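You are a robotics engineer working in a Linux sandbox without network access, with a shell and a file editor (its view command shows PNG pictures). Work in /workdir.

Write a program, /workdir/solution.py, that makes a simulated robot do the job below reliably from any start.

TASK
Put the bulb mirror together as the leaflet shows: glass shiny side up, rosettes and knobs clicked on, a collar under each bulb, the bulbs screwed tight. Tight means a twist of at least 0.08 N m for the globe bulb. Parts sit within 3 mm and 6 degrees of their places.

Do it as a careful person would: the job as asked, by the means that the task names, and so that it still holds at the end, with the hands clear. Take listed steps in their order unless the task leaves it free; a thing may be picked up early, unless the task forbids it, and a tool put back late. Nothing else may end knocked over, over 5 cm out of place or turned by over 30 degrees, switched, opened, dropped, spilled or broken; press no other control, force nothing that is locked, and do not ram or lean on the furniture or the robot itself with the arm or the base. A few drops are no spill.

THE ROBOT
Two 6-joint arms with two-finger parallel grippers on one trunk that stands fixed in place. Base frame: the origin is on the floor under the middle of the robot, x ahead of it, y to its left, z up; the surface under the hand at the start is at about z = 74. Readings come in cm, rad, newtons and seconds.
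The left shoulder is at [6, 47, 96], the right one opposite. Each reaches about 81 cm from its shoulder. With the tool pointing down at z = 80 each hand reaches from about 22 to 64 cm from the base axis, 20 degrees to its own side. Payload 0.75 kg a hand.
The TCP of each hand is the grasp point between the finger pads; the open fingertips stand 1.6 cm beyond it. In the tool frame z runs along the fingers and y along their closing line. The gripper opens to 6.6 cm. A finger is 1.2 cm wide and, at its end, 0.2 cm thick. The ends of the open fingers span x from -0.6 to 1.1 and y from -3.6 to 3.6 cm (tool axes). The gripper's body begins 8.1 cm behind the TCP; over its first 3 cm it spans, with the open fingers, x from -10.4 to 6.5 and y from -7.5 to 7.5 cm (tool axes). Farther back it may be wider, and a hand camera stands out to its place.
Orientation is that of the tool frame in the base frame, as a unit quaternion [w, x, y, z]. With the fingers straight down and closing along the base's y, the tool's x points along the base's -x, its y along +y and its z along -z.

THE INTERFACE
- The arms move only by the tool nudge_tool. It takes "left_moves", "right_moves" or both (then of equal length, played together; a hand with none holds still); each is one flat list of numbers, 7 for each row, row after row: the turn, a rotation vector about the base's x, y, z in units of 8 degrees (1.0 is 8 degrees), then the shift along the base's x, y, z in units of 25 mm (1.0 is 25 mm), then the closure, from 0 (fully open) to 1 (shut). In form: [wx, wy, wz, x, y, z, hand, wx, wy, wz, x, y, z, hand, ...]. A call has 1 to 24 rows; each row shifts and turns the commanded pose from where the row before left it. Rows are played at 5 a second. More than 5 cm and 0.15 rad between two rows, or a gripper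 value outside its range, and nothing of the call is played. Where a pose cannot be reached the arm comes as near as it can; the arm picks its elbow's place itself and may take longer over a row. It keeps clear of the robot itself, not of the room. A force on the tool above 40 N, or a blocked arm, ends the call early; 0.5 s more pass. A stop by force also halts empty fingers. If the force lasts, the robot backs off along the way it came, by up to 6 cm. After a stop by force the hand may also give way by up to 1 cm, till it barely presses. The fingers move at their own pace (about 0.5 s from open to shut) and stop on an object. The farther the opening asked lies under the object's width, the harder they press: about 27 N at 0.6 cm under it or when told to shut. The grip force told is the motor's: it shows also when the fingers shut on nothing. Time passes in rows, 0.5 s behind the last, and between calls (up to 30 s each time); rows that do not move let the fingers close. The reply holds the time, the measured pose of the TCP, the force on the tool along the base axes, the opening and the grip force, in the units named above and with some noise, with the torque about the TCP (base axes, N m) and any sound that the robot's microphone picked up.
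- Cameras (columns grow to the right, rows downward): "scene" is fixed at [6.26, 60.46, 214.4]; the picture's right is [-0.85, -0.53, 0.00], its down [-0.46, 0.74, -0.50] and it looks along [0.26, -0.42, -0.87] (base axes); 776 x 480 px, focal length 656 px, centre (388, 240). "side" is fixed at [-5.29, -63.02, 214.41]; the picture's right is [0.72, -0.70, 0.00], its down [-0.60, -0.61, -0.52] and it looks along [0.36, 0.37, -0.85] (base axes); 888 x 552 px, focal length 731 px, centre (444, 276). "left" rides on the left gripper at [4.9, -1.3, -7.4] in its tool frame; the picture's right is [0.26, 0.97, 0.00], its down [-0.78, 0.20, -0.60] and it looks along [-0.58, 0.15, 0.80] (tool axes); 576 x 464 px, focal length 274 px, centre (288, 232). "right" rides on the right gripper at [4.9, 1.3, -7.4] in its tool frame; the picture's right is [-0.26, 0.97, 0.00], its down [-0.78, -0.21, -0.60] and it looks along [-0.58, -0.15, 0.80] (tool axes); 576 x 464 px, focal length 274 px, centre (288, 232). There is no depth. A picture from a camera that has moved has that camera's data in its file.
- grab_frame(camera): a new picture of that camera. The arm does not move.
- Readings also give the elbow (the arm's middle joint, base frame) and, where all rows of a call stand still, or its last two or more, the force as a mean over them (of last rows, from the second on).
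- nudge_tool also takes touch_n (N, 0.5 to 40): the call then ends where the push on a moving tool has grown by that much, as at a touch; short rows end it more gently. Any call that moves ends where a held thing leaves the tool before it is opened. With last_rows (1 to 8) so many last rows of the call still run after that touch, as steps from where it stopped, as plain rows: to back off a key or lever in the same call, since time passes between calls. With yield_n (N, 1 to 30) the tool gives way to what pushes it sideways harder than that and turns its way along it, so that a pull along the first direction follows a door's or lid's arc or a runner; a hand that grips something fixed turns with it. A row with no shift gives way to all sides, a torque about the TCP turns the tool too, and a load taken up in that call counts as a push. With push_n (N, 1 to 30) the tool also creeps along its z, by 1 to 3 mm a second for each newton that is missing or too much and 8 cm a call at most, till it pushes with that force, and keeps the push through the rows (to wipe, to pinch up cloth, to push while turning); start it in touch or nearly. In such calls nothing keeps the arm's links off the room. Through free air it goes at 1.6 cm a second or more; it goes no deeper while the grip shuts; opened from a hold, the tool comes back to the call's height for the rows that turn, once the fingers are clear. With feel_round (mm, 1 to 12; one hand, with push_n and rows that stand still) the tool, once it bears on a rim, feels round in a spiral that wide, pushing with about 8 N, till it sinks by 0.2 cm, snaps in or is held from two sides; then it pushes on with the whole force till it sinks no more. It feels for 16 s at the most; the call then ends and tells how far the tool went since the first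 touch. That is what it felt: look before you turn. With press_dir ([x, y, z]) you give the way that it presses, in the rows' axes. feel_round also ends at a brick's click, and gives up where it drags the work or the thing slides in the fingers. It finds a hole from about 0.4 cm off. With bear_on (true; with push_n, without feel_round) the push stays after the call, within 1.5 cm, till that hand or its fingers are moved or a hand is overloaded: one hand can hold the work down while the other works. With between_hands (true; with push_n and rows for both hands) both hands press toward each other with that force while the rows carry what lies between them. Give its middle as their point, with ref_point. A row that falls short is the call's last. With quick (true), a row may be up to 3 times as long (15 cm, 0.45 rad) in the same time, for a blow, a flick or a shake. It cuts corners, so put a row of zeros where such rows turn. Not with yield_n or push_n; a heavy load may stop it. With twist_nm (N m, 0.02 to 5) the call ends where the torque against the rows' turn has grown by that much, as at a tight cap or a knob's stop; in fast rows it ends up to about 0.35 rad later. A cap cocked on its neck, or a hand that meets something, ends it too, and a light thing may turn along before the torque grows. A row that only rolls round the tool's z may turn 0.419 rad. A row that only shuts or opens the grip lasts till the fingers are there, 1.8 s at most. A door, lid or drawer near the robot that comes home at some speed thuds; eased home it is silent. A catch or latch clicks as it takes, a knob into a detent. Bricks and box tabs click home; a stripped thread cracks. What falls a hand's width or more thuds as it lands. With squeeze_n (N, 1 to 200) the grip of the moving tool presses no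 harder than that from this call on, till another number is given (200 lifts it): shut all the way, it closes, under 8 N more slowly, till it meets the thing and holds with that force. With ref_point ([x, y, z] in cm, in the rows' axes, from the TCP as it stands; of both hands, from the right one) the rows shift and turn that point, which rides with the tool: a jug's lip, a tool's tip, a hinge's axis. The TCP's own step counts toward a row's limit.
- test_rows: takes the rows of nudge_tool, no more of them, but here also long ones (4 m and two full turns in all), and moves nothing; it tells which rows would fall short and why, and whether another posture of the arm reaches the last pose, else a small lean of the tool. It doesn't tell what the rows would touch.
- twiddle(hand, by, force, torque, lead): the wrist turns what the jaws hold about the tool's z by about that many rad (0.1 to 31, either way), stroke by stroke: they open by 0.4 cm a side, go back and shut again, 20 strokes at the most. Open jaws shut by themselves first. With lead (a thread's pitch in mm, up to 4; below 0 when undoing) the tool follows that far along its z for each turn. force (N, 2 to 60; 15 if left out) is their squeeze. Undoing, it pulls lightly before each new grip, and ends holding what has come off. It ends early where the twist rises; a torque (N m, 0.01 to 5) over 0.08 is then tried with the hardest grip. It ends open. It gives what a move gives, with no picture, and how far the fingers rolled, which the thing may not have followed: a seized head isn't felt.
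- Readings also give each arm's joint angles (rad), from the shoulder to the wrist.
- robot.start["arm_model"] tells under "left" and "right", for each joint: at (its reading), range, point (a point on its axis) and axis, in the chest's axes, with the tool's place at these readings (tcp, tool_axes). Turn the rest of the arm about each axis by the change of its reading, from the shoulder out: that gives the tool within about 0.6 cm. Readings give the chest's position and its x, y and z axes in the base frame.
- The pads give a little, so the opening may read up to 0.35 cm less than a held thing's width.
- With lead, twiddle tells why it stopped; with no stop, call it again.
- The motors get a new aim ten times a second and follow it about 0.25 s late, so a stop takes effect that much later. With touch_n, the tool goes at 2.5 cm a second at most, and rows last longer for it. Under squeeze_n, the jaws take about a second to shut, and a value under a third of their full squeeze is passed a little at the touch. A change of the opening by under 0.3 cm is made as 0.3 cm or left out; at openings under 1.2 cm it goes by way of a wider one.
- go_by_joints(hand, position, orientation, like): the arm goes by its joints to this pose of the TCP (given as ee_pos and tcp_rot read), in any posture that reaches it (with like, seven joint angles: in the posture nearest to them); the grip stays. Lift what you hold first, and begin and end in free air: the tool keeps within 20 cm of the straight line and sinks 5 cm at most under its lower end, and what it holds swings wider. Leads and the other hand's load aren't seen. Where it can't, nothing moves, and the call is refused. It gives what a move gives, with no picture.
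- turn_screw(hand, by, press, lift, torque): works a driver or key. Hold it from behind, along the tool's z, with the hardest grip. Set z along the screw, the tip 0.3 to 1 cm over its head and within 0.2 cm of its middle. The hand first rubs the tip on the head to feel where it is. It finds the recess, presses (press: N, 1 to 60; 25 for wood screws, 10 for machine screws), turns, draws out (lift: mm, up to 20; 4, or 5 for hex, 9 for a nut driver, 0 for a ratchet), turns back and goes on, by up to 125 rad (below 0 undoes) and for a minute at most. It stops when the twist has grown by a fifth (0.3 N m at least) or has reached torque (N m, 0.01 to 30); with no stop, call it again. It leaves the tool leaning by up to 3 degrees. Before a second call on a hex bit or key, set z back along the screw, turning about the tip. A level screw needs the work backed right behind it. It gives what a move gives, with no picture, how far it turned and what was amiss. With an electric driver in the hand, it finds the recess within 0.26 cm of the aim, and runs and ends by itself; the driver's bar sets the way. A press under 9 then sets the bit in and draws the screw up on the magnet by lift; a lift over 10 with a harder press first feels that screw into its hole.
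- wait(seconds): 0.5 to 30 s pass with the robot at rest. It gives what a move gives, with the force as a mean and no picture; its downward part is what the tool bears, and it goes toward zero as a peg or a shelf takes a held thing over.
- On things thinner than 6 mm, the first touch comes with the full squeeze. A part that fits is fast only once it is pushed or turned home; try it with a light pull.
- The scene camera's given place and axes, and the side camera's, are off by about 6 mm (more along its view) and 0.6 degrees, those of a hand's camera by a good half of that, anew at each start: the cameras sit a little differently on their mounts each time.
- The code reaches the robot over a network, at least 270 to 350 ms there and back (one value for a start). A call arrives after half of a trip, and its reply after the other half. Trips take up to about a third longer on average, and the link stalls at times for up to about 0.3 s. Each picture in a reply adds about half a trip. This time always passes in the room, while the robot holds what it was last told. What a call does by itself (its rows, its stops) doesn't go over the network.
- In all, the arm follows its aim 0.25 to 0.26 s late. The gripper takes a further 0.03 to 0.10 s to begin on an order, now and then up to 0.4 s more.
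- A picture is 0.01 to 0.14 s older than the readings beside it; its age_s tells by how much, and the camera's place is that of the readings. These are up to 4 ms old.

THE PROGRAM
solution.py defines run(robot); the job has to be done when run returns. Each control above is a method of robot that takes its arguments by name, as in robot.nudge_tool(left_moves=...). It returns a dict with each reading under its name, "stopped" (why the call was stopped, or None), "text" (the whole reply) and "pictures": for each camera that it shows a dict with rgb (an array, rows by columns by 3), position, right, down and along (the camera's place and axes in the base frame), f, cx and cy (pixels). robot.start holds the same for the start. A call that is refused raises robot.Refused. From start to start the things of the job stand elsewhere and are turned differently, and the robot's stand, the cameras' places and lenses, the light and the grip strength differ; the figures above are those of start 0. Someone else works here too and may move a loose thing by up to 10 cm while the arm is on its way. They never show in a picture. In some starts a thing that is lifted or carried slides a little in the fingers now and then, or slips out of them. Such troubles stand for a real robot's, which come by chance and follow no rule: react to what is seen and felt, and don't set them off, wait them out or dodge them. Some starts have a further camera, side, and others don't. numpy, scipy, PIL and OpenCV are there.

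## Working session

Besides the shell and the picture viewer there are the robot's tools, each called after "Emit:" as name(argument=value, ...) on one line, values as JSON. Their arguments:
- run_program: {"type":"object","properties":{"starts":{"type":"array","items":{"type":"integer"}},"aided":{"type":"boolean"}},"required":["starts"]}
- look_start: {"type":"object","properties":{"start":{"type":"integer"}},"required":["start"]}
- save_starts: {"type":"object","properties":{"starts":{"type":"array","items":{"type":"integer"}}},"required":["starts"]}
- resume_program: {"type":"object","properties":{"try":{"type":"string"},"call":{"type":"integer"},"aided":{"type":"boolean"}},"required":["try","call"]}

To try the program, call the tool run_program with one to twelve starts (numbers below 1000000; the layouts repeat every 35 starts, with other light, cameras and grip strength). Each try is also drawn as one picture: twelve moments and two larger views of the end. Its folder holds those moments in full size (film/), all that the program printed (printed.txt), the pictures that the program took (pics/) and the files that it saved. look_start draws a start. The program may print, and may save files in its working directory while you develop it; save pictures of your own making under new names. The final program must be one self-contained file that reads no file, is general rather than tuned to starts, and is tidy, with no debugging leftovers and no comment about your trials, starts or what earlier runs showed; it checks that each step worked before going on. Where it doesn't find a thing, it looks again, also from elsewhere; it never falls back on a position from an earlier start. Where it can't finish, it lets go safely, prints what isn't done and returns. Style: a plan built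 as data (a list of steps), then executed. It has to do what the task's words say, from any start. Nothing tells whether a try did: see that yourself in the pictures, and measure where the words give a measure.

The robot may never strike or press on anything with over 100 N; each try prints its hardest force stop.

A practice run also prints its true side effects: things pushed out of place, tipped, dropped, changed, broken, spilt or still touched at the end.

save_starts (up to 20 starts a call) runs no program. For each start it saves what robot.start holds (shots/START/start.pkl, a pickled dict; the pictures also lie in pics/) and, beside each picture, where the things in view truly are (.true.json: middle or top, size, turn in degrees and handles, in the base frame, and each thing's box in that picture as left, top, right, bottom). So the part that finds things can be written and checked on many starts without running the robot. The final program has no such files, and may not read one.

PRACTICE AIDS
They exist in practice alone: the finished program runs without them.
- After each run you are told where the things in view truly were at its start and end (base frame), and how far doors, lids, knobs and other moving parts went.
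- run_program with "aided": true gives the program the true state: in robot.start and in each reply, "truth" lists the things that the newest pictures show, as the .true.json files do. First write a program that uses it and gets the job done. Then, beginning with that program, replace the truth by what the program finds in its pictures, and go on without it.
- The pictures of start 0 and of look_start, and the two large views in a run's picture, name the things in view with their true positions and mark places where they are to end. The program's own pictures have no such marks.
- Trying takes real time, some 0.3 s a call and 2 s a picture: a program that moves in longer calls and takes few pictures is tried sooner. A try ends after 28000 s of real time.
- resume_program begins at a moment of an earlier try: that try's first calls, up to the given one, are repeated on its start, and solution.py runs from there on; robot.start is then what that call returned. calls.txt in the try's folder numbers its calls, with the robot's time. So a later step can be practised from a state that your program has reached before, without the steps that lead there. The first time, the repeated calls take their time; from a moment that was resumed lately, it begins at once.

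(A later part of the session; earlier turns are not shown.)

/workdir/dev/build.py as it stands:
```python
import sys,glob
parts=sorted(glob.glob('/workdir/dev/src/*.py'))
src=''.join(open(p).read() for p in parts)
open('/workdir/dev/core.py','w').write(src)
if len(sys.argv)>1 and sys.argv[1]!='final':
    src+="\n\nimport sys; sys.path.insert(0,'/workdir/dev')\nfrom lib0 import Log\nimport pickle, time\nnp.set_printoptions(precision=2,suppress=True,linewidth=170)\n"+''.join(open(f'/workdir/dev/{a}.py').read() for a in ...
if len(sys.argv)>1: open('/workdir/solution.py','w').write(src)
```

```bash
cd /workdir/dev/src; cat f_routes.py g_hands.py
```

```text
# ---------------------------------------------------------------- grips and routes

SPINS = np.arange(-180, 180, 10) * DEG
TIP = np.array([.35, 0, 1.6])
GLOBE_PAD = np.array([.22, 0, .15])
FINGER_SECTIONS = np.array([(1.6, -.14, .83, .2), (-2.5, -1.6, 1.7, 2.0), (-4, -2.2, 3.0, 3.0), (-7.3, -2.6, 3.2, 3.3)])[::-1]
HAND_BODY = np.vstack([box((-2.2, 2.2), np.linspace(-7.5, 7.5, 9), (-7.3, -10)),
                       box((4.3, 6.6), (-2.4, 0, 2.4), (-6.6, -8.7, -11)),
                       box(np.linspace(-11.5, -3, 5), (-2.3, 2.3), (-9.5, -14)),
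                       box((-3.2, 3.2), (-3.2, 3.2), (-12, -15, -18, -21, -24))])
HOP_COST, HARD_ROUTE = 3.0, 9.5


def finger_points(width):
    """Points over both fingers in the tool's frame."""
    points = []
    for z in (1.6, .8, 0, -1.2, -2.5, -4, -5.6, -7.3):
        back, front, thick = (np.interp(z, FINGER_SECTIONS[:, 0], column) for column in FINGER_SECTIONS.T[1:])
        points.append(box((back, (back + front) / 2, front), width / 2 + np.array([0, thick]), (z,)))
    points = np.vstack(points)
    return np.vstack([points, points * (1, -1, 1)])


def crowding(poses, ground, width):
    """How near the hand comes to things at each of these poses; infinite where it would press on them."""
    fingers = finger_points(width)
    gaps = ground.room(poses(fingers), np.where(fingers[:, 2:] > .5, 4, 1.5)).min(-1) / .75
    body = ground.room(poses(HAND_BODY)).min(-1) / 2
    return np.where((body > .3) & (gaps > -1.2), 6 * ramp(gaps, 1, -1.2) ** 2 * 2.2 ** 2 + 5 * ramp(body, 1, .3) ** 2, np.inf)


def efforts(arm, poses, ground, width):
    """What it costs an arm to work at each of these poses, coming from above."""
    costs = np.full(poses.p.shape[:-1], np.inf)
    possible = (poses.R[..., 2, 2] < .15) & (np.linalg.norm(poses.p - arm.shoulder, axis=-1) < arm.upper + arm.fore + arm.hand)
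    costs[possible] = np.maximum(arm.strain(poses[possible]), arm.strain(poses[possible].shifted(UP * 4.5)))
    possible = np.isfinite(costs)
    costs[possible] += crowding(poses[possible], ground, width)
    return costs


def spun(grips):
    """Each pose of the tool in a part's frame, at all spins about the part's axis."""
    return Pose(np.zeros((len(SPINS), 3)), rot_z(SPINS)) @ Pose(grips.p[..., None, :], grips.R[..., None, :, :])


@dataclass(eq=False)
class Grip:
    """The tool's pose in a part's frame, the width that it holds, the opening that it comes with,
    and what it costs for merely moving the part and for setting it into its slot."""
    pose: Pose
    width: float
    opening: float
    moving: float
    setting: float


def side_grip(kind, lean, spare):
    """A grip on a part's upright side, leaning about the closing line."""
    tip = kind.tip_z + .5 * abs(np.sin(lean))
    depth = max(0, kind.grip_z - tip) / np.cos(lean)
    pose = pose_with(TIP - (0, 0, depth), UP * max(tip, kind.grip_z), tool_axes(0, lean))
    cost = (lean / (45 * DEG)) ** 2
    return Grip(pose, 2 * kind.radius, 2 * kind.radius + spare, cost + 2.4 - 2 * spare, 2 * cost + 2.4 - 2 * spare)


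def globe_grip(lean, twist=0.0, tight=False):
    """A grip on a bulb's globe; twist tips the closing line. A tight one needs less room and less reach."""
    pose = pose_with(GLOBE_PAD + (.08, 0, .6) if tight else GLOBE_PAD, BULB.middle, rot_x(twist) @ tool_axes(0, lean))
    cost = (twist / (20 * DEG)) ** 2 + (lean / (120 * DEG)) ** 2 + 1.5 * tight
    unseen, flat = ramp(lean, 24 * DEG, 0), ramp(abs(lean), 50 * DEG, 90 * DEG)
    return Grip(pose, 2 * GLOBE_R, 2 * GLOBE_R + (.7 if tight else 1.2), cost, 2 * cost + 2.5 * unseen + 2 * flat ** 2)


def thread_grip(lean):
    """A grip on the thread of a lying bulb, good only for moving it."""
    return Grip(pose_with(TIP - (0, 0, .3), UP * 1.45, tool_axes(0, lean)), 1.24, 2.6, 3.5, np.inf)


@cache
def skew_grips():
    """Fingertip grips on the globe of a lying bulb whose neck is in the way, good only for moving it."""
    return [Grip(pose_with((.35, -.5 * np.sin(twist), 1.05), BULB.middle, rot_x(twist) @ tool_axes(0, lean * DEG)),
                 2 * GLOBE_R, OPENING, 2.5 + (twist / (40 * DEG)) ** 2, np.inf)
            for twist in np.arange(-75, 76, 10) * DEG for lean in range(-120, 121, 8)]


@cache
def grips_of(kind):
    if kind is not BULB:
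        return [side_grip(kind, lean * DEG, spare) for spare in (1.2, .7) for lean in range(-35, 51, 5)]
    return [globe_grip(lean * DEG, twist * DEG, tight) for tight in (False, True)
            for lean in range(-120, 121, 8) for twist in (0, 10, -10, 20, -20)] \
        + [thread_grip(side * lean * DEG) for side in (1, -1) for lean in range(72, 125, 6)]


@dataclass(eq=False)
class Site:
    """Where a part lies or may be put, and the slot, if it is one."""
    pose: Pose
    slot: Slot = None


@dataclass
class Hop:
    arm: Arm
    part: Part
    grip: Grip
    spin: float
    site: Site
    goal: Slot
    cost: float


def stopovers(table, ground, kind):
    """Free places where a part can be left for the other hand, or for another grip."""
    frame = table.eyes.frame
    if kind is not BULB:
        spots = frame([(-11.8, v, PLATE_Z) for v in np.arange(-15, 15.1, 2.5)])
        rims = ground.around(spots[:, None] + np.vstack([ring(r, 0) for r in (0, 1, kind.radius)]))[..., 3]
        return [Site(Pose(spot)) for spot, rim in zip(spots, rims) if rim.max() < PLATE_Z + .1]
    sites = [Site(slot.pose(frame), slot) for slot in BULB_SLOTS if slot not in table.placed]
    uneven = (abs(ground.heights - MAT_Z) > .1) | (abs(frame.inverse()(GRID)[..., 1] + 31) > 12)
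    room = cv2.distanceTransform((~uneven).astype(np.uint8), cv2.DIST_L2, 5) * CELL
    middle = GRID[np.unravel_index(room.argmax(), room.shape)]
    for azimuth in np.arange(0, 360, 30) * DEG:
        axis = level(azimuth) * np.sin(LYING_TILT) + UP * np.cos(LYING_TILT)
        sites.append(Site(part_at(BULB, middle + level(azimuth) * 1.2 + UP * (MAT_Z + GLOBE_R), axis).pose))
    return sites


def plan_hop(table, arms, parts, slot, grips):
    """The first hop of the easiest route that brings one of these parts to a slot, or None if there is no route."""
    kind, ground = slot.kind, table.ground()
    moving, setting = [grip.moving for grip in grips], [grip.setting for grip in grips]
    groups = [(opening, spun(stacked([grip.pose for grip in group])))
              for opening, group in itertools.groupby(grips, key=lambda grip: grip.opening)]

    def costs_at(site, ground):
        return [np.vstack([efforts(arm, site.pose @ poses, ground, opening) for opening, poses in groups]) for arm in arms]

    goal = Site(slot.pose(table.eyes.frame), slot)
    sites = [goal] + [site for site in stopovers(table, ground, kind) if site.slot is not slot]
    taking = np.array([costs_at(site, ground) for site in sites]).min(-1)
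    leaving = taking + np.array([moving if site.slot is None else setting for site in sites])[:, None]
    between = (taking[:, None] + leaving[None]).min((2, 3)) + HOP_COST
    to_go = np.where(np.arange(len(sites)) == 0, 0, np.inf)
    for _ in range(2):
        to_go = np.minimum(to_go, (between + to_go).min(1))
    hops = []
    for part in parts:
        picking = np.array(costs_at(Site(part.pose), table.ground(without=part)))
        totals = picking.min(-1) + leaving + to_go[:, None, None]
        totals[[site is not goal and norm(site.pose.p - part.pose.p) < 1 and site.pose.R[:, 2] @ part.axis > .92
                for site in sites]] = np.inf
        site, arm, grip = np.unravel_index(totals.argmin(), totals.shape)
        hops.append(Hop(arms[arm], part, grips[grip], SPINS[picking[arm, grip].argmin()], sites[site], slot, totals.min()))
    return min((hop for hop in hops if np.isfinite(hop.cost)), key=lambda hop: hop.cost, default=None)


def plan_strokes(table, arms, slot):
    """The arm, the grip and the range of spins with which a bulb is best screwed in."""
    bulb = Part(BULB, slot.pose(table.eyes.frame))
    ground, best = table.ground(without=bulb), (np.inf, None)
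    grips = [globe_grip(lean * DEG) for lean in range(15, 71, 5)]
    poses = spun(stacked([grip.pose for grip in grips]))
    for arm in arms:
        costs = np.maximum(*(efforts(arm, bulb.pose.shifted(UP * down) @ poses, ground, grips[0].opening)
                             for down in (0, TIGHT_Z - slot.home)))
        for steps in range(3, 11):
            worst = np.max([np.roll(costs, -k, 1) for k in range(steps + 1)], axis=0) + 30 / steps
            grip, first = np.unravel_index(worst.argmin(), worst.shape)
            if worst.min() < best[0]:
                best = (worst.min(), (arm, grips[grip], SPINS[first] + np.arange(steps + 1) * (SPINS[1] - SPINS[0])))
    return best[1]


def plan_way(arm, goal, ground, load=()):
    """Joint angles along the lowest way to a posture that keeps the hand, and points that it carries, clear."""
    points = np.vstack([finger_points(arm.width), HAND_BODY, *load])

    def rising(q, height):
        pose = arm.true_pose(q)
        ends = [pose.shifted(UP * min(height, 3)), pose.shifted(UP * height - pose.R[:, 2] * max(height - 3, 0) / 2)]
        first = arm.line(pose, ends[0], q)
        second = first and arm.line(*ends, first[-1])
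        return second and [q] + first + second

    heights = (0, 3, 6, 9, 13, 18)
    rises = [{height: rising(q, height) for height in heights} for q in (arm.joints, goal)]
    best = (-np.inf, None)
    for up, down in sorted(itertools.product(heights, heights), key=lambda pair: sum(pair) + max(pair) / 4):
        if rises[0][up] and rises[1][down]:
            path = rises[0][up][:-1] + blend(rises[0][up][-1], rises[1][down][-1]) + rises[1][down][-2::-1]
            poses = stacked([arm.true_pose(q) for q in path])
            room = ground.room(poses(points)).min(1)
            wanted = np.min([room[end] + .35 * np.linalg.norm(poses.p - poses.p[end], axis=1) - .55 for end in (0, -1)], axis=0)
            spare = (room - np.minimum(wanted, 2.2)).min()
            if spare >= 0:
                return path
            best = max(best, (spare, path), key=lambda entry: entry[0])
    if best[0] < -1.2:
        raise Trouble(f"the {arm.name} arm finds no clear way")
    return best[1]


def plan_look(arm, ground, target, distance, azimuth, lean=0.0, roll=0.0):
    """A posture from which the hand's camera sees a point, turned about as asked."""
    azimuths, leans = np.meshgrid(azimuth + np.arange(-40, 41, 10) * DEG, lean + np.arange(-20, 51, 5) * DEG)
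    R = tool_axes(azimuths, leans, roll)
    sight = np.array([4.9, -1.3 * arm.side, -7.4]) + distance * unit((-.42, .13 * arm.side, .9))
    poses = Pose(target - R @ sight, R)
    costs = efforts(arm, poses, ground, OPENING) + ((azimuths - azimuth) / .4) ** 2 + ((leans - lean) / .3) ** 2
    costs[ground.room(poses(finger_points(OPENING))).min(-1) < 2] = np.inf
    return arm.solve(poses[np.unravel_index(costs.argmin(), costs.shape)]) if np.isfinite(costs.min()) else None


# ---------------------------------------------------------------- moving about and looking

PARK = np.array([25, 55, 105])
CALIBRATION_LOOKS = [(-10, 2, 102, 0, 0, 0), (-10, 4, 92, 0, -10, 0), (-10, 10, 92, -50, 10, 0),
                     (-6, 16, 90, -70, 20, 0), (8, 12, 90, -30, 10, -90), (-12, -2, 88, -30, 15, 80)]
LEFT_LOOKS = [(-9, 32, 24, -10, 0, 0), (-9, 30, 22, -70, 0, 0), (5, 32, 32, 0, 0, 0), (5, 30, 28, -60, 0, 0),
              (-10, 38, 26, 40, 0, 0)]
RIGHT_LOOKS = [(-8, -33, 26, 0, 0, 0), (-8, -31, 24, 60, 0, 0), (6, -44, 28, -35, 0, 0), (6, -33, 28, 45, 0, 0),
               (20, -36, 28, -10, 5, 0), (20, -33, 28, 30, 10, 0), (16, -36, 26, 15, 30, 130), (10, -42, 27, 0, 20, -120)]
FRAME_LOOKS = [(-5, 6, 28, -20, 0, 0), (4, 8, 26, -70, 5, 0), (-5, -6, 28, 20, 0, 0), (4, -8, 26, 70, 5, 0)]
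RIM_LOOKS = [(-17, 20, 26, -60, 0, 0), (-5, 50, 30, 20, 0, 0), (20, 32, 30, -10, 10, 0),
             (-17, -20, 26, 60, 0, 0), (-8, -52, 30, -30, 0, 0), (26, -40, 28, 0, 20, 0)]


class Hands:
    """Both arms, with what they know of the table."""

    def __init__(self, robot):
        self.robot = robot
        self.arms = self.left, self.right = Arm(robot, "left"), Arm(robot, "right")
        self.eyes = Eyes(robot, {arm.name: arm for arm in self.arms})
        self.table = Table(self.eyes)

    def travel(self, arm, q, speed=26.0):
        if q is None:
            raise Trouble(f"the {arm.name} arm cannot get there")
        if arm.astray and arm.pose.p[2] > 84:
            arm.jump(arm.joints)
        load = arm.load.solids if arm.load else []
        arm.follow(plan_way(arm, q, self.table.ground(), load)[1:], speed)

    def park(self, arm):
        place = PARK * (1, arm.side, 1)
        if norm(arm.pose.p - place) > 5:
            self.travel(arm, arm.solve(Pose(place, tool_axes(0))))

    def go(self, arm, q):
        """Takes one arm through free air to a posture, with the other one out of the way."""
        self.park(self.left if arm is self.right else self.right)
        self.travel(arm, q)

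    def look(self, arm):
        return self.eyes.look(arm, lambda view: self.table.landmarks(view, [arm.load.seen_from(view.tool)] if arm.load else []))

    def look_round(self, looks):
        """Pictures of places (u, v) of the frame's axes, each from a distance, an azimuth, a lean and a roll."""
        views = []
        for u, v, distance, *angles in looks:
            arm = self.left if v > 0 else self.right
            q = plan_look(arm, self.table.ground(), self.eyes.frame((u, v, 75.5)), distance, *np.array(angles) * DEG)
            if q is not None:
                arm.closure = arm.closure if arm.load else 0
                self.go(arm, q)
                views.append(self.look(arm))
        return views

    def calibrate_cameras(self):
        for arm in self.arms:
            for azimuth in (0, 25, -20):
                arm.jump(arm.solve(Pose((48, 56 * arm.side, 108), tool_axes(azimuth * DEG * arm.side, 55 * DEG))))
                views = []
                for width in (3.4, OPENING):
                    arm.grip(width)
                    views.append((self.eyes.grab(arm.name), arm.width))
                if self.eyes.calibrate_mount(arm, views):
                    break

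    def calibrate_arms(self):
        """Finds the frame, then learns each arm's errors from pictures of it."""
        for place in find_frame(self.eyes.grab("scene")):
            self.eyes.guess_frame(place)
            if self.look_from(self.left, *CALIBRATION_LOOKS[0]).registered:
                break
        for arm in self.arms:
            views = [self.look_from(arm, *look) for look in CALIBRATION_LOOKS[arm is self.left:]]
            arm.jump(arm.solve(Pose(PARK * (1, arm.side, 1), tool_axes(0))))
            if sum(view.registered for view in views) < 3:
                raise Trouble(f"the {arm.name} hand does not see the frame")
        self.table.assume_floor()

    def follow_frame(self):
        """Finds the frame again, in case it has been moved."""
        self.eyes.doubt_frame(.7)
        if any(view.registered for view in self.look_round(FRAME_LOOKS[::2])):
            return
        for arm in self.arms:
            self.park(arm)
        for place in [*find_frame(self.eyes.grab("scene")), self.eyes.state[:3].copy()]:
            self.eyes.guess_frame(place)
            if sum(view.registered for view in self.look_round(FRAME_LOOKS)) > 1:
                return
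        raise Trouble("the frame cannot be found")

    def look_from(self, arm, u, v, z, azimuth, lean, roll):
        """A picture with the tool at a place over the frame, or as near to it as the arm comes with ease."""
        place = self.eyes.frame((u, v * arm.side, z))
        R = tool_axes(azimuth * DEG * arm.side, lean * DEG, -roll * DEG * arm.side)
        inward = unit((arm.shoulder - place) * (1, 1, 0))
        postures = (arm.solve(Pose(place + inward * back, R)) for back in range(40))
        arm.jump(next(q for q in postures if q is not None and q[2] > .6))
        return self.look(arm)

    def map_table(self):
        """Finds the glass and the loose parts, and maps what stays put."""
        left, right = self.look_round(LEFT_LOOKS), self.look_round(RIGHT_LOOKS)
        frame, table = self.eyes.frame, self.table
        self.spot_glass(left)
        found = self.spot(left, (ROSETTE, WHITE_KNOB, ORANGE_KNOB), 1) + self.spot(right, (COLLAR, BULB, STAND), -1)
        covers = [solid for part in found for solid in part.solids] + table.solids()
        table.floor = map_floor(left + right, frame, covers + [frame(solid) for solid in FRAME_SOLIDS])
        table.loose = [table.at_rest(part) for part in found]

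    def spot_glass(self, views):
        middle = self.eyes.frame.p[:2]
        guesses = find_glass(views, middle + (-22, 10), middle + (34, 58), GLASS_RACK_Z + GLASS_THICK)
        pose, share = fit_glass(views, guesses, (.4, .4, .15, .003, .003, .03))
        self.table.loose_glass = pose if share > .5 else None
        self.table.rack = Pose(pose.p * (1, 1, 0), pose.R) if share > .5 else None

    def spot(self, views, kinds, side):
        """The loose parts of these kinds in pictures of one side of the table (1 or -1), or of all of it (0)."""
        frame, mounted = self.eyes.frame, self.table.mounted()
        covers = [solid for part in mounted for solid in part.solids]
        views = [view.without(covers + [frame(solid) for solid in SOCKET_SOLIDS + sum(SEAT_SOLIDS, [])], 1) for view in views]
        low, high = frame.p[:2] + (-26, 17 if side > 0 else -62), frame.p[:2] + (35, -17 if side < 0 else 58)
        parts = [part for kind in kinds for part in find_parts(views, kind, frame, low, high)]
        loose = distinct(mounted + [part for part in parts if part.match > .5 and part.kind is not STAND])
        return [part for part in parts if part in loose or part.kind is STAND]

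    def look_closer(self, part):
        """Replaces a part of which the pictures left a doubt by what two near ones show, if they show it."""
        table, (u, v, _) = self.table, self.eyes.frame.inverse()(part.centre)
        bearing = heading(part.centre - (self.left if v > 0 else self.right).shoulder) / DEG
        views = self.look_round([(u, v, 20, bearing + turn, 0, 0) for turn in (-35, 35)])
        table.loose.remove(part)
        seen = settle_on(views, part.kind, part.centre, self.eyes.frame)
        if seen.match > .55:
            table.loose.append(table.at_rest(Part(seen.kind, seen.pose)))

    def search(self, kind):
        """Looks again for the parts of a kind, ever more widely, till all that are still needed are found."""
        table, views = self.table, []
        side = -1 if kind in (COLLAR, BULB) else 1
        near, far = (LEFT_LOOKS, RIGHT_LOOKS)[::side]
        for looks, region in ((near, side), (FRAME_LOOKS, 0), (RIM_LOOKS + far, 0)):
            views += self.look_round(looks)
            others = [part for part in table.loose if part.kind is not kind]
            found = distinct(self.spot(views, [kind], region) + [part for part in others if part.kind is not STAND])
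            table.loose = others + [table.at_rest(part) for part in found if part.kind is kind]
            if len(self.sure_parts(kind)) >= len(table.missing(kind)):
                break

    def sure_parts(self, kind):
        """The loose parts of a kind, after a closer look at the doubtful ones."""
        for part in [part for part in self.table.loose if part.kind is kind and part.match < .78]:
            self.look_closer(part)
        return distinct([part for part in self.table.loose if part.kind is kind])
```

```bash
cd /workdir/dev/src; cat h_parts.py j_plan.py
```

```text
# ---------------------------------------------------------------- picking and placing

LEAST_TURNS, MOST_TURNS = 2.9, 4.4


class Fitter(Hands):
    """Takes the loose parts to their slots."""

    hop = None

    def fit(self, slot):
        """Brings a part to its slot, by way of other places where one hand cannot do it."""
        table = self.table
        for _ in range(8):
            parts = self.sure_parts(slot.kind)
            place = slot.pose(self.eyes.frame).p
            in_the_way = [part for part in parts if norm((part.centre - place)[:2]) < 2 * slot.kind.radius]
            for part in in_the_way:
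                if norm(part.pose.p - place) < .35 and part.axis[2] > .99:
                    table.loose.remove(part)
                    table.placed[slot] = slot.home
                    return
            hop = plan_hop(table, self.arms, in_the_way or parts, slot, grips_of(slot.kind))
            if slot.kind is BULB and (hop is None or hop.cost > HARD_ROUTE):
                hop = plan_hop(table, self.arms, in_the_way or parts, slot, grips_of(BULB) + skew_grips())
            self.hop = hop
            if hop is None:
                raise Trouble(f"no {slot.kind.name} is within reach")
            if self.pick(hop):
                self.put(hop, [hop.site])
            if slot in table.placed:
                return
        raise Trouble(f"the {slot.kind.name} does not get to its place")

    def free_hands(self):
        """Puts aside what a hand still holds and draws both hands up; tells whether a part was put aside."""
        put_aside = False
        for arm in self.arms:
            if arm.load and arm.width > self.hop.grip.width - 1:
                put_aside = self.put_aside(self.hop)
            arm.load = None
            if arm.pose.p[2] < 88:
                self.let_go(arm, min(OPENING, arm.width + 1.2))
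            arm.grip(OPENING, 200)
        return put_aside

    def put_aside(self, hop):
        """Sets the held part down at a free place, or else lowers it onto whatever is under it."""
        arm, table = hop.arm, self.table
        sites = [site for site in stopovers(table, table.ground(), hop.part.kind) if site.slot not in (hop.goal, hop.site.slot or hop.goal)]
        with suppress(Trouble):
            arm.move(arm.pose.shifted(UP * 2.5), speed=4, loaded=True)
            self.put(hop, sites + [Site(hop.part.pose)] * bool(hop.part.kind is not BULB or hop.part.axis[2] < .9))
            return True
        if arm.load and arm.width > hop.grip.width - 1:
            points = arm.pose(np.vstack([finger_points(arm.width), *arm.load.solids]))
            arm.move(arm.pose.shifted(-UP * (points[:, 2] - table.ground().around(points)[:, 0]).min()), speed=4, loaded=True)
        return False

    def way_in(self, arm, pose, opening, ground):
        """The direction from which the hand comes to a pose: partly along its fingers, where there is room."""
        slanted = unit(UP - pose.R[:, 2])
        costs = efforts(arm, stacked([pose.shifted(slanted * out) for out in (0, 1, 2, 3.5, 5, 7)]), ground, opening)
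        return slanted if costs[1:].max() <= costs[0] + 1 else UP

    def pick(self, hop):
        """Takes up a part. If it lies otherwise than was thought, notes that instead and returns False."""
        arm, part, grip, table = hop.arm, hop.part, hop.grip, self.table
        hold = Pose(R=rot_z(hop.spin)) @ grip.pose
        way = self.way_in(arm, part.pose @ hold, grip.opening, table.ground(without=part))
        arm.closure = 1 - grip.opening / OPENING
        self.go(arm, arm.solve((part.pose @ hold).shifted(way * 6.5)))
        view = self.look(arm)
        table.loose.remove(part)
        seen = self.find_again(view, part)
        if norm(seen.centre - part.centre) > .7 or angle_between(seen.axis, part.axis) > 12 * DEG:
            table.loose.append(Part(seen.kind, seen.pose, 0.0))
            return False
        pose = Pose(seen.pose.p, swing(part.axis, seen.axis) @ part.pose.R) @ hold
        arm.move(pose.shifted(way * 1.5), speed=10)
        arm.move(pose, speed=4)
        arm.aim(TIP, pose(TIP), within=.14, tries=2)
        arm.grip(0, 15 if part.kind is BULB else 20)
        if not grip.width - .8 < arm.width < (grip.width + grip.opening) / 2:
            raise Trouble(f"the fingers did not close on the {part.kind.name}")
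        if part.kind is BULB and abs(part.pose.p[2] - MAT_Z) < .4 and part.axis[2] > .9:
            table.loose.append(Part(STAND, Pose((*seen.pose.p[:2], MAT_Z))))
        arm.load = between_fingers(seen.seen_from(arm.pose.inverse()), grip)
        arm.creep(arm.load.pose.p, arm.pose(arm.load.pose.p) + UP * 3.0, loaded=True)
        self.eyes.doubt_frame(.2 * (seen.pose.p[2] > PLATE_Z - .5))
        self.check_load(arm, grip)
        return True

    def find_again(self, view, part):
        """A part as a picture from close by shows it."""
        upright = part.axis[2] > .999
        tilt = .015 if upright or part.kind is BULB else .1
        spread = np.diag(np.array([.3, .3, .1 if upright else .25, tilt, tilt, tilt]) ** 2)
        seen = fit_part([view], part, spread=spread, wobble=.02, reaches=(.6, .4, .3, .2, .12, .08), by_shade=part.kind is not BULB)
        if seen.match < .45:
            raise Trouble(f"the {part.kind.name} is no longer where it was")
        return part_at(part.kind, seen.centre) if upright else seen

    def check_load(self, arm, grip):
        """Sees how the part really sits in the fingers, and tells whether the picture bears that out."""
        if arm.width < grip.width - 1:
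            raise Trouble(f"the {arm.load.kind.name} has slipped out")
        view = copy.copy(self.look(arm))
        view.hidden = np.zeros_like(view.hidden)
        seen = fit_load(view, arm.load, grip)
        if seen.match > .35:
            arm.load = seen
        return seen.match > .35

    def put(self, hop, sites):
        """Sets the held part down at the easiest of these sites, and into its slot if it has one."""
        arm, grip, table, kind = hop.arm, hop.grip, self.table, hop.part.kind
        poses = stacked([site.pose @ spun(arm.load.pose.inverse()) for site in sites])
        costs = efforts(arm, poses, table.ground(), grip.opening)
        if not np.isfinite(costs.min(initial=np.inf)):
            raise Trouble(f"the {kind.name} cannot be set down as it is held")
        best = np.unravel_index(costs.argmin(), costs.shape)
        site, pose, slot = sites[best[0]], poses[best], sites[best[0]].slot

        def over(height):
            goal = slot.pose(self.eyes.frame).shifted(UP * (slot.top - slot.home)) if slot else site.pose
            return pose_with(arm.load.pose.p, goal.p + UP * height, swing(pose.R @ arm.load.axis, goal.R[:, 2]) @ pose.R)

        self.go(arm, arm.solve(over(2.6)))
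        for _ in range(3):
            seen = self.check_load(arm, grip)
            arm.move(over(.9), speed=6)
            if slot is None:
                arm.move(over(-.15), speed=3, loaded=True)
                break
            if not (self.check_load(arm, grip) or seen):
                raise Trouble(f"the {kind.name} cannot be made out in the fingers")
            arm.move(over(.4), speed=3)
            if self.set_in(arm, slot):
                break
            arm.relax()
            arm.move(over(2.6), speed=4, loaded=True)
        else:
            raise Trouble(f"the {kind.name} does not go into its place")
        part = arm.load.seen_from(arm.pose)
        if slot is hop.goal:
            table.placed[slot] = slot.home
        elif slot:
            table.loose.append(Part(kind, slot.pose(self.eyes.frame)))
        else:
            table.loose.append(table.at_rest(Part(kind, part.pose, float(part.axis[2] > .99))))
        self.let_go(arm, grip.opening)

    def set_in(self, arm, slot):
        """Lowers the part onto its pin or into its hole, feeling for that if need be; tells whether it went home."""
        point, place = arm.load.pose.p, slot.pose(self.eyes.frame).p * (1, 1, 0)
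        arm.heard = ""

        def below(z):
            return arm.pose(point)[2] < z

        def clicked():
            return slot.clicks and "snap" in arm.heard

        arm.aim(point, place + UP * (slot.top + .35))
        arm.creep(point, place + UP * (slot.top - .9), speed=2, loaded=True)
        self.eyes.doubt_frame(.05)
        if not clicked() and not below(slot.top - .3):
            arm.feel(4, 10 if slot.clicks else 4)
            self.eyes.doubt_frame(.15)
        if not clicked() and not below(slot.top - .3):
            return False
        if not clicked() and not below(slot.home + .25):
            arm.creep(point, arm.pose(point) * (1, 1, 0) + UP * (slot.home - .35), loaded=True)
        for _ in range(5 if slot.clicks else not below(slot.home + .2)):
            if not clicked():
                arm.lean_on(point, -UP * 4)
        return clicked() or below(slot.home + slot.slack) and not below(slot.home - .7)

    def let_go(self, arm, opening):
        arm.relax()
        arm.grip(opening, 200)
        part, arm.load = arm.load and arm.load.seen_from(arm.pose), None
        way = self.way_in(arm, arm.pose, opening, self.table.ground(without=part))
        arm.move(arm.pose.shifted(way * 5), speed=8)

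    def tighten(self, slot):
        """Turns a bulb clockwise, stroke by stroke, till the twist has risen and the fingers slip on it."""
        table = self.table
        strokes = plan_strokes(table, self.arms, slot)
        if strokes is None:
            raise Trouble("no hand can turn the bulb")
        arm, grip, spins = strokes
        stroke, twists = (spins[-1] - spins[0]) / (2 * np.pi), []

        def at(spin):
            return Pose(self.eyes.frame((*slot.at, table.placed[slot])), rot_z(spin)) @ grip.pose

        arm.closure = 1 - grip.opening / OPENING
        self.go(arm, arm.solve(at(spins[-1]).shifted(UP * 5.5)))
        if self.offset_in(slot, [self.look(arm)]) > 1.0:
            del table.placed[slot]
            raise Trouble("the bulb is not in its socket")
        arm.move(at(spins[-1]), speed=7)
        while True:
            arm.aim(GLOBE_PAD, at(spins[-1])(GLOBE_PAD), within=.17, tries=1)
            arm.grip(0, 10)
            table.placed[slot] = max(TIGHT_Z + .01, table.placed[slot] - THREAD_PITCH * stroke)
            arm.move(*map(at, spins[-2::-1]), speed=25, loaded=True)
            twists.append(arm.twist)
            turns = len(twists) * stroke
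            if turns > MOST_TURNS or turns > LEAST_TURNS and min(twists[-2:]) > np.median(twists[:-2]) + .11:
                break
            arm.grip(grip.opening, 200)
            arm.move(*map(at, spins[1:]), speed=25)
        self.eyes.doubt_frame(.1)
        self.let_go(arm, grip.opening)
        if self.offset_in(slot, [self.look(arm)]) > .45:
            table.placed[slot] = (slot.home + TIGHT_Z) / 2
            raise Trouble("the bulb has not gone all the way down")
        table.placed[slot] = TIGHT_Z

    def offset_in(self, slot, views):
        """How far the pictures show a slot's part from where it should be; infinite if they do not show it."""
        part = Part(slot.kind, Pose(self.eyes.frame((*slot.at, self.table.placed[slot]))))
        bulbs = [other for other in self.table.mounted() if other.kind is BULB and norm(other.centre - part.centre) > .1]
        views = [view.without([solid for other in bulbs for solid in other.solids
                               if norm(other.centre - view.pose.p) < norm(part.centre - view.pose.p)]) for view in views]
        seen = fit_part(views, Part(GLOBE, part.pose) if slot.kind is BULB else part, shift=.4, tilt=.02, wobble=.05)
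        return norm(seen.centre - part.centre) if seen.match > .35 else np.inf

    def inspect(self):
        """Looks at all that has been mounted; what is not at its place counts as missing again."""
        views = [view for view in self.look_round(FRAME_LOOKS) if view.registered]
        if len(views) < 2:
            raise Trouble("the frame is not where it was")
        amiss = [slot for slot in self.table.placed if self.offset_in(slot, views) > .5]
        for slot in amiss:
            del self.table.placed[slot]
        if amiss:
            raise Trouble("not in place: " + ", ".join(slot.kind.name for slot in amiss))


def between_fingers(part, grip):
    """A part in the tool's frame, as the closed fingers centre and align it."""
    axis = part.axis if part.kind is BULB and grip.width > 2 else part.axis * (1, 0, 1)
    return part_at(part.kind, part.centre * (1, 0, 1), axis)


def fit_load(view, load, grip):
    """How a picture of the hand's own camera shows a part in its fingers."""
    free = .15 if load.kind is BULB and grip.width > 2 else .03
    spread = np.kron(np.eye(2), view.tool.R) * np.array([.25, .04, .25, free, .15, free])
    fits = []
    for turn, slide in ((0, 0), (.4, 0), (-.4, 0), (0, .5), (.8, 0), (-.8, 0), (.4, .5), (-.4, .5)):
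        guess = part_at(load.kind, load.centre + UP * slide, rot_y(turn) @ load.axis).seen_from(view.tool)
        seen = fit_part([view], guess, spread=spread @ spread.T, wobble=.01, reaches=(.45, .3, .2, .12, .08, .06),
                        by_shade=False)
        seen = seen.seen_from(view.tool.inverse())
        fits.append((seen.match - .3 * angle_between(seen.axis, load.axis) - .1 * norm(seen.centre - load.centre), seen))
        if seen.match > .7 and len(fits) == 1:
            break
    return max(fits, key=lambda fit: fit[0])[1]


# ---------------------------------------------------------------- the plan

TRIES = 6


@dataclass(eq=False)
class Step:
    """Something to do. A step for a slot is done while the slot's part sits no higher than height."""
    name: str
    action: object
    slot: Slot = None
    height: float = None
    finished: bool = False

    def is_done(self, job):
        return job.table.placed.get(self.slot, np.inf) <= self.height if self.slot else self.finished

    def carry_out(self, job):
        self.action(job, *[self.slot] * bool(self.slot))
        self.finished = True


def build_plan():
    """The leaflet's steps in order; far places come first, so that the hands never reach over a bulb."""
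    def fitting(verb, slots):
        return [Step(f"{verb} the {slot.kind.name} at {slot.at}", Assembler.fit, slot, slot.home) for slot in slots]

    plan = [Step("calibrate the cameras", Assembler.calibrate_cameras),
            Step("find the frame", Assembler.calibrate_arms),
            Step("map the table", Assembler.map_table),
            Step("lay the glass", Assembler.lay_glass),
            Step("seat the glass", Assembler.seat_glass),
            *fitting("click on", ROSETTE_SLOTS),
            *fitting("slip on", COLLAR_SLOTS),
            Step("check the rosettes and collars", Assembler.inspect)]
    for slot in BULB_SLOTS:
        plan += [*fitting("set in", [slot]), Step(f"screw tight the bulb at {slot.at}", Assembler.tighten, slot, TIGHT_Z)]
    return plan + [*fitting("click on", KNOB_SLOTS), Step("check the mirror", Assembler.inspect)]


def execute(job, plan):
    """Always does the first step that is not done, sorting things out after a trouble, till one fails too often."""
    failures, troubled = Counter(), False
    while step := next((step for step in plan if not step.is_done(job)), None):
        if max(failures.values(), default=0) >= TRIES:
            break
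        try:
            if troubled:
                job.recover(step.slot)
            step.carry_out(job)
            troubled = False
        except (Trouble, job.robot.Refused) as trouble:
            print(f"{step.name}: {trouble}")
            failures[step] += 1
            troubled = True


def run(robot):
    job, plan = Assembler(robot), build_plan()
    execute(job, plan)
    with suppress(Trouble, robot.Refused):
        job.stand_clear()
    left = [step.name for step in plan if not step.is_done(job)]
    print("Not done: " + "; ".join(left) if left else "The mirror is put together.")
```

```bash
cd /workdir/dev/src; cat i_glass.py; cat ../w.py
```

```text
# ---------------------------------------------------------------- the glass

GLASS_PITCH, GLASS_OPENING = 45 * DEG, 3.2
FIRST_BITE, USUAL_BITE = 1.6, 1.0
LOWERING_TILTS = np.linspace(GLASS_PITCH, 4 * DEG, 12)


def wedge_opening(bite, swung, tilt):
    """How far the glass keeps the fingers apart when they reach so far over its edge."""
    gap = GLASS_PITCH - tilt
    return (GLASS_THICK + (bite * np.cos(swung) + .5 * abs(np.sin(swung))) * np.sin(gap)) / np.cos(gap)


def edge_grip(hinge, swung, roll, bite, tilt, opening=None):
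    """The tool's pose on the near edge of the glass, which is tilted up about its far edge at hinge.

    The fingers point down at GLASS_PITCH, one under the edge and one on top, so that they lever the glass up as they shut.
    """
    edge = rot_y(tilt) @ (-2 * GLASS_HALF, 0, 0)
    middle = edge + rot_y(GLASS_PITCH)[:, 2] * (opening or wedge_opening(bite, swung, tilt)) / 2
    return hinge @ pose_with(TIP - (0, 0, bite), middle, rot_y(GLASS_PITCH) @ tool_axes(swung, np.pi / 2, roll))


def raising_poses(glass, swung, roll):
    """From above the near edge, under it, and up till the glass hangs free."""
    grip = partial(edge_grip, glass @ Pose((GLASS_HALF, 0, -GLASS_THICK / 2)), swung, roll, FIRST_BITE)
    before, under = (grip(0, GLASS_OPENING).shifted(-glass.R[:, 0] * back) for back in (2.2, .1))
    tilting = [grip(tilt) for tilt in np.linspace(0, GLASS_PITCH, 12)]
    return [before.shifted(UP * 7), before, under, *tilting, tilting[-1].shifted(UP * 5.5)]


def lowering_poses(frame, swung, roll, bite=USUAL_BITE):
    """The far edge comes down short of the far walls and slides up to them while the glass is lowered."""
    def grip(tilt, opening=None):
        short = np.interp(tilt / DEG, (10, 22, 45), (-.05, .35, .45))
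        return edge_grip(frame @ Pose((GLASS_U + GLASS_HALF - short, 0, SEAT_Z)), swung, roll, bite, tilt, opening)
    tilting = [grip(tilt) for tilt in LOWERING_TILTS]
    return [tilting[0].shifted(UP * 3.7), *tilting, grip(LOWERING_TILTS[-1], GLASS_OPENING)]


def chain(arm, poses, q):
    """Joint angles along straight ways through these poses, or None."""
    path = [q]
    for start, end in zip(poses, poses[1:]):
        piece = arm.line(start, end, path[-1])
        if piece is None:
            return None
        path += piece


def plan_glass(arm, table):
    """How far the hand is swung and rolled on the glass, and its postures before raising and before lowering it."""
    ground = Ground(table.floor, [solid for part in table.loose for solid in part.solids]
                    + [table.eyes.frame(solid) for solid in FRAME_SOLIDS])
    best = (np.inf, None)
    for swung, roll in itertools.product(np.arange(-40, 11, 10) * DEG, (np.pi / 2, -np.pi / 2)):
        stages = raising_poses(table.glass, swung, roll), lowering_poses(table.eyes.frame, swung, roll)
        crowded = crowding(stacked(stages[0][1:3]), ground, GLASS_OPENING).max() + 2 * (swung / (30 * DEG)) ** 2
        for paths in itertools.product(*([chain(arm, poses, q) for q in arm.postures(poses[0])] for poses in stages)):
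            if all(path is not None for path in paths):
                path = np.vstack(paths)
                cost = crowded + abs(np.diff(path, axis=0)).sum() \
                    + 5 * max(0, .3 - abs(path[:, 4]).min()) + 4 * ramp(path[:, 2].min() - ELBOW_CRANK, .6, .1) ** 2
                best = min(best, (cost, (swung, roll, paths[0][0], paths[1][0])), key=lambda entry: entry[0])
    return best[1]


class Assembler(Fitter):
    """Adds the handling of the glass."""

    def recover(self, slot):
        """After a trouble: frees the hands, then looks again for the frame and for what has been lost."""
        put_aside = self.free_hands()
        if self.table.floor is None:
            return
        self.follow_frame()
        if slot and slot not in self.table.placed and not put_aside:
            self.search(slot.kind)

    def stand_clear(self):
        self.free_hands()
        for arm in self.arms:
            self.park(arm)

    def lay_glass(self):
        arm, table = self.left, self.table
        views = self.look_round(LEFT_LOOKS[2:4])
        pose, share = fit_glass(views, [table.glass], (.3, .3, .05, .003, .003, .02)) if table.glass else (None, 0)
        if share < .5:
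            raise Trouble("the glass is not where it was")
        table.loose_glass = pose
        plan = plan_glass(arm, table)
        if plan is None:
            raise Trouble("the glass is out of reach")
        swung, roll, over_rack, over_frame = plan
        arm.grip(GLASS_OPENING, 200)
        self.go(arm, over_rack)
        if abs(arm.joints - over_rack).max() > .3:
            arm.jump(over_rack)
        pose, share = fit_glass([self.look(arm)], [table.glass], (.2, .2, .03, .002, .002, .01))
        if share < .35:
            raise Trouble("the glass is not where it was")
        self.raise_glass(arm, raising_poses(table.glass, swung, roll))
        arm.sweep(over_frame, speed=12)
        self.lower_glass(arm, swung, roll)

    def raise_glass(self, arm, poses):
        arm.move(poses[1], speed=8)
        arm.move(poses[2], speed=3)
        arm.closure = 1
        arm.move(poses[3], speed=1, squeeze_n=12)
        arm.grip(0, 12)
        arm.move(*poses[4:-1], speed=5, loaded=True)
        arm.grip(0, 200)
        if not .1 < arm.width < .9:
            raise Trouble("the fingers did not catch the glass")
        arm.move(poses[-1], speed=5)
        self.table.loose_glass = None

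    def lower_glass(self, arm, swung, roll):
        """Half way down, the opening of the fingers tells how deep the glass sits in them."""
        frame = self.eyes.frame
        above, *poses = lowering_poses(frame, swung, roll)
        arm.move(above, poses[0].shifted(UP * 1.6), speed=4)
        arm.aim(TIP, poses[0](TIP) + UP * 1.2, within=.12)
        arm.move(poses[0], speed=2, loaded=True)
        arm.grip(0, 7)
        arm.move(*poses[1:3], speed=4)
        arm.move(*poses[3:7], speed=4)
        bites = np.array([.3, 2.0])
        bite = np.interp(arm.width + .03, wedge_opening(bites, swung, LOWERING_TILTS[6]), bites)
        above, *poses = lowering_poses(frame, swung, roll, bite)
        arm.move(*poses[7:-1], speed=4, loaded=True)
        arm.closure = 1 - GLASS_OPENING / OPENING
        arm.move(poses[-1], speed=1.5, squeeze_n=200, loaded=True)
        self.table.loose_glass = frame @ GLASS_HOME
        self.eyes.doubt_frame(.15)
        low = arm.pose.shifted(UP * (PLATE_Z + .2 - arm.pose(finger_points(arm.width))[:, 2].min()))
        arm.move(low, speed=2)
        arm.move(low.shifted(-frame.R[:, 0] * 2.0), speed=2)
        arm.move(arm.pose.shifted(UP * 2.5 + frame.R[:, 0] * .2), arm.pose.shifted(UP * 12 + frame.R[:, 0] * 2), speed=10)
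        self.park(arm)

    def seat_glass(self):
        """Looks whether the glass lies down between its walls, and pushes in any edge that does not."""
        for _ in range(5):
            views = self.look_round(FRAME_LOOKS)
            home = self.eyes.frame @ GLASS_HOME
            guesses = [home.shifted((x, y, z)) for x, y, z in ((0, 0, 0), (.4, 0, .2), (-.4, 0, .2), (0, .4, .2), (0, -.4, .2))]
            self.table.loose_glass, share = fit_glass(views, guesses, (.4, .4, .25, .02, .02, .03))
            if share < .45:
                raise Trouble("the glass is not on the frame")
            corners = (home.inverse() @ self.table.glass)(np.array(CORNERS) @ np.eye(2, 3) * GLASS_HALF)
            if corners[:, 2].max() < .2 and abs(corners[:, :2]).max() < GLASS_HALF + .3:
                self.table.glass_seated = True
                return
            corner, axis = np.unravel_index(abs(corners[:, :2]).argmax(), (4, 2))
            outward = np.eye(3)[axis] * CORNERS[corner][axis]
            beside = np.eye(3)[1 - axis] * corners[corner, 1 - axis] * .45
            self.push_edge(home(outward * GLASS_HALF + beside), home.R @ outward, abs(corners[corner, axis]) - GLASS_HALF)
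        raise Trouble("the glass does not settle into its seats")

    def push_edge(self, edge, outward, excess):
        """With the shut fingers, pushes the edge of the glass in to where it belongs."""
        R = tool_axes(*np.meshgrid(SPINS, np.arange(0, 41, 5) * DEG)).reshape(-1, 3, 3)
        poses = pose_with(TIP, edge * (1, 1, 0) + UP * (PLATE_Z + .7), R)
        points = poses(finger_points(0))
        reach = np.where(points[..., 2] < WALL_Z + .7, (edge - points) @ outward, -np.inf).max(1)
        ends = poses.shifted((reach - .2)[:, None] * outward)
        starts = ends.shifted(outward * (excess + 1.0))
        costs = np.array([efforts(arm, starts, self.table.ground(), 0) + 3 * reach for arm in self.arms])
        which, best = np.unravel_index(costs.argmin(), costs.shape)
        arm = self.arms[which]
        arm.closure = 1
        self.go(arm, arm.solve(starts[best].shifted(UP * 4)))
        arm.move(starts[best], speed=4)
        arm.move(ends[best], speed=1.5, loaded=True)
        arm.aim(TIP, ends[best](TIP), within=.12, tries=1)
        self.eyes.doubt_frame(.1)
        arm.move(starts[best], starts[best].shifted(UP * 4), speed=5)
        arm.grip(OPENING)
# helpers for harness runs
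from vv import *
import core, sys, os
KINDS={k.name:k for k in (BULB,COLLAR,ROSETTE,WHITE_KNOB,ORANGE_KNOB,STAND)}
def rdir(r):
    if os.path.isdir('/workdir/runs/'+r): return '/workdir/runs/'+r
    a,b=r.split('_'); return f'/workdir/runs/{int(a):03d}_start{b}'
def stream(p):
    out=[]
    with open(p,'rb') as f:
        while True:
            try: out.append(pickle.load(f))
            except Exception: return out
def looks(r):
    out=[]
    for L in stream(rdir(r)+'/looks.pkl'):
        p,R=L['pose']; c=L['centre']
        v=View(dict(rgb=cv2.imdecode(L['jpg'],1),f=L['f'],cx=c[0]+.5,cy=c[1]+.5,position=p,right=R[:,0],down=R[:,1],along=R[:,2]))
        S=L['S']; v.tool=Pose(*L['tool']); fr=S['state']; v.frame=Pose((fr[0],fr[1],0),rot_z(fr[2])); v.tag=L['tag']; v.arm=L['arm']; v.registered=L['reg']; v.n=L['n']; v.S=S; v.truth=L['truth']
        A=S['arms'][L['arm']=='right']; v.opening=A[5]; v.load=A[6] and Part(KINDS[A[6][0]],Pose(*A[6][1]))
        v.hide([v.tool(s) for s in finger_solids(v.opening)]); out.append(v)
    return out
def log(r): return stream(rdir(r)+'/log.pkl')
def label(v):
    im=v.rgb.copy(); cv2.putText(im,'%d %s %s'%(v.n,v.arm[0],'+' if v.registered else '-'),(5,22),0,.7,(255,0,0),2); return im
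def calls(r,a,b):
    for n,name,k,rep in log(r):
        if a<=n<=b:
            arms=[x for x in ('left','right') if x+'_moves' in k or k.get('hand')==x]
            s=''
            for x in arms:
                s+=' %s n%d %s w%.2f F%s M%s'%(x[0],len(k.get(x+'_moves',[]))//7,np.array(rep[x+'_ee_pos']),rep[x+'_width'],np.round(rep[x+'_ft_force']),np.array(rep[x+'_moment']))
            print(n,name[:5],'%.1f'%rep.get('t',0),s,{a:b for a,b in k.items() if 'moves' not in a and a not in('position','like','orientation','hand')} or '',rep.get('heard',''),rep['stopped'] or '')
def lsheet(r,ns,cols=3,k=.75,name='a'):
    sheet(name,[label(v) for v in looks(r) if v.n in ns],cols,k)
class Fake:
    def __init__(s,r): s.start=pickle.load(open(rdir(r)+'/start.pkl','rb'))
def track(r,a,b,name='left',pt=TIP):
    V=looks(r); arm=Arm(Fake(r),name); sl=slice(3,24) if name=='left' else slice(24,45)
    for n,c,k,rep in log(r):
        if a<=n<=b and name+'_moves' in k:
            v=[v for v in V if v.n<n][-1]; arm.errors=v.S['state'][sl]; arm.read(rep); P=v.frame.inverse()@arm.pose
            print(n,'n%d'%(len(k[name+'_moves'])//7),P(pt),'z',P.R[:,2],'w%.2f'%arm.width,'q',arm.joints,'F',np.round(rep[name+'_ft_force']),rep.get('heard',''),[(np.array(t['centre'])-v.frame.p,t['yaw'],t['tilt']) for t in rep.get('truth',[]) if 'glass' in t['name']] if 0 else '')
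def overlay(v,part,size=330,half=None):
    pts=outline(v,v.pose,part.solids)[0]
    if len(part.kind.rim): pts=np.vstack([pts,near_rim(v,part)[0]])
    im=crop(v,part.centre,half or part.kind.radius*1.7,[],size,pts=[pts]); cv2.putText(im,'%d %.2f'%(v.n,part.match),(5,22),0,.7,(0,255,0),2); return im
def loads(r,ns=None,name='a',cols=5):
    ims=[]
    for v in looks(r):
        if v.load and (ns is None or v.n in ns):
            v.hidden[:]=False; g=grips_of(v.load.kind)[0]; s=fit_load(v,v.load,g); ims.append(overlay(v,s.seen_from(v.tool)))
    sheet(name,ims,cols)
def pecks(r,a,b,name,slot):
    V=looks(r); arm=Arm(Fake(r),name); sl=slice(3,24) if name=='left' else slice(24,45)
    v=[v for v in V if v.n<=a][-1]; v.hidden[:]=False; load=fit_load(v,v.load,grips_of(v.load.kind)[0]); arm.errors=v.S['state'][sl]
    for n,c,k,rep in log(r):
        if a<=n<=b and name+'_moves' in k:
            arm.read(rep); P=v.frame.inverse()@arm.pose; d=(P(load.pose.p)-(*slot.at,slot.top))*10; az=heading(P.R[:,0]*-1)
            print(n,'n%d'%(len(k[name+'_moves'])//7),np.round(rot_z(az).T@d,1),'tilt %.1f'%(angle_between(P.R@load.axis,UP)/DEG),np.round(rep[name+'_ft_force']),rep.get('heard',''))
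def tensions(r,a,b,name,show=True):
    V=looks(r); arm=Arm(Fake(r),name); v=[v for v in V if v.n<=a][-1]; A=v.S['arms'][name=='right']; cmd=A[0].copy(); q0=A[4]; P=arm.forward(cmd); out=[]
    for n,c,k,rep in log(r):
        if v.n<n<=b and name+'_moves' in k:
            c0=cmd.copy(); rows=np.reshape(k[name+'_moves'],(-1,7))
            for row in rows:
                P=P.moved(np.r_[row[3:6]*2.5,row[:3]*8*DEG])
                for _ in range(3): cmd=cmd+np.linalg.solve(arm.jacobian(cmd),arm.forward(cmd).step_to(P))
            arm.read(rep); out.append((n,len(rows),cmd-c0,arm.joints-q0,cmd-arm.joints-arm.sag(arm.joints),np.array(rep[name+'_ft_force']),arm.joints.copy()))
            if n>=a and show: print(n,'n%d'%len(rows),'dc',np.round((cmd-c0)*1000,1)[:3],'dq',np.round((arm.joints-q0)*1000,1),'T',np.round(out[-1][4]*1000,1))
            q0=arm.joints.copy()
    return out
def truth_err(v,part):
    T=[t for t in (v.truth or []) if part.kind.name in t['name'] and 'frame' not in t['name'] and (part.kind.name!='bulb' or 'globe' in t['name'])]
    c=part.pose((0,0,part.kind.height/2)); t=min(T,key=lambda t:norm(t['centre']-c)); return (c-t['centre'])*10
def moves(r,name='frame',tol=.15):
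    last=None
    for n,c,k,rep in log(r):
        for t in rep.get('truth') or []:
            if name in t['name']:
                cur=np.r_[t['centre'],t['yaw']*.25]
                if last is None or abs(cur-last).max()>tol: print(n,t['centre'],t['yaw'],end=' | '); last=cur
    print()
def job_at(r,step):
    n,S=pickle.load(open(rdir(r)+'/cp%d.pkl'%step,'rb')); job=Assembler(Fake(r)); T=job.table; up=lambda t: None if t is None else Pose(*t)
    job.eyes.state=S['state']; job.eyes.spread=S['spread']; T.floor=S['floor']; T.loose=[Part(KINDS[n],up(p),m) for n,p,m in S['loose']]
    T.placed={ALL_SLOTS[i]:z for i,z in S['placed'].items()}; T.loose_glass=up(S['glass']); T.rack=up(S['rack']); T.glass_seated=S.get('seated',bool(S['placed']))
    for a,(c,b,cl,ast,q,w,l) in zip(job.arms,S['arms']):
        a.command,a.bias,a.closure,a.astray,a.joints,a.width=c,b,cl,ast,q,w; a.errors=job.eyes.state[job.eyes.slots[a.name]]
    return job
def lean_of(g): return np.arctan2(-g.pose.R[2,0],-g.pose.R[2,2])/DEG
def heightmap(job,name='a',ground=None):
    h=(ground or job.table.ground()).heights; im=cv2.applyColorMap((np.clip((h-74)/10,0,1)**.5*255).astype(np.uint8),cv2.COLORMAP_TURBO)[::-1,::-1,::-1]
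    return np.ascontiguousarray(im)
```

```bash
cd /workdir; python3 dev/build.py h0; echo '{"*":{"tries":3,"skip":[3,4,5,6,7,8,9,10,11,12,13,14,15,17,19,21,23,25,27]}}' > dev/cfg.json
```

```text
(no output)
```

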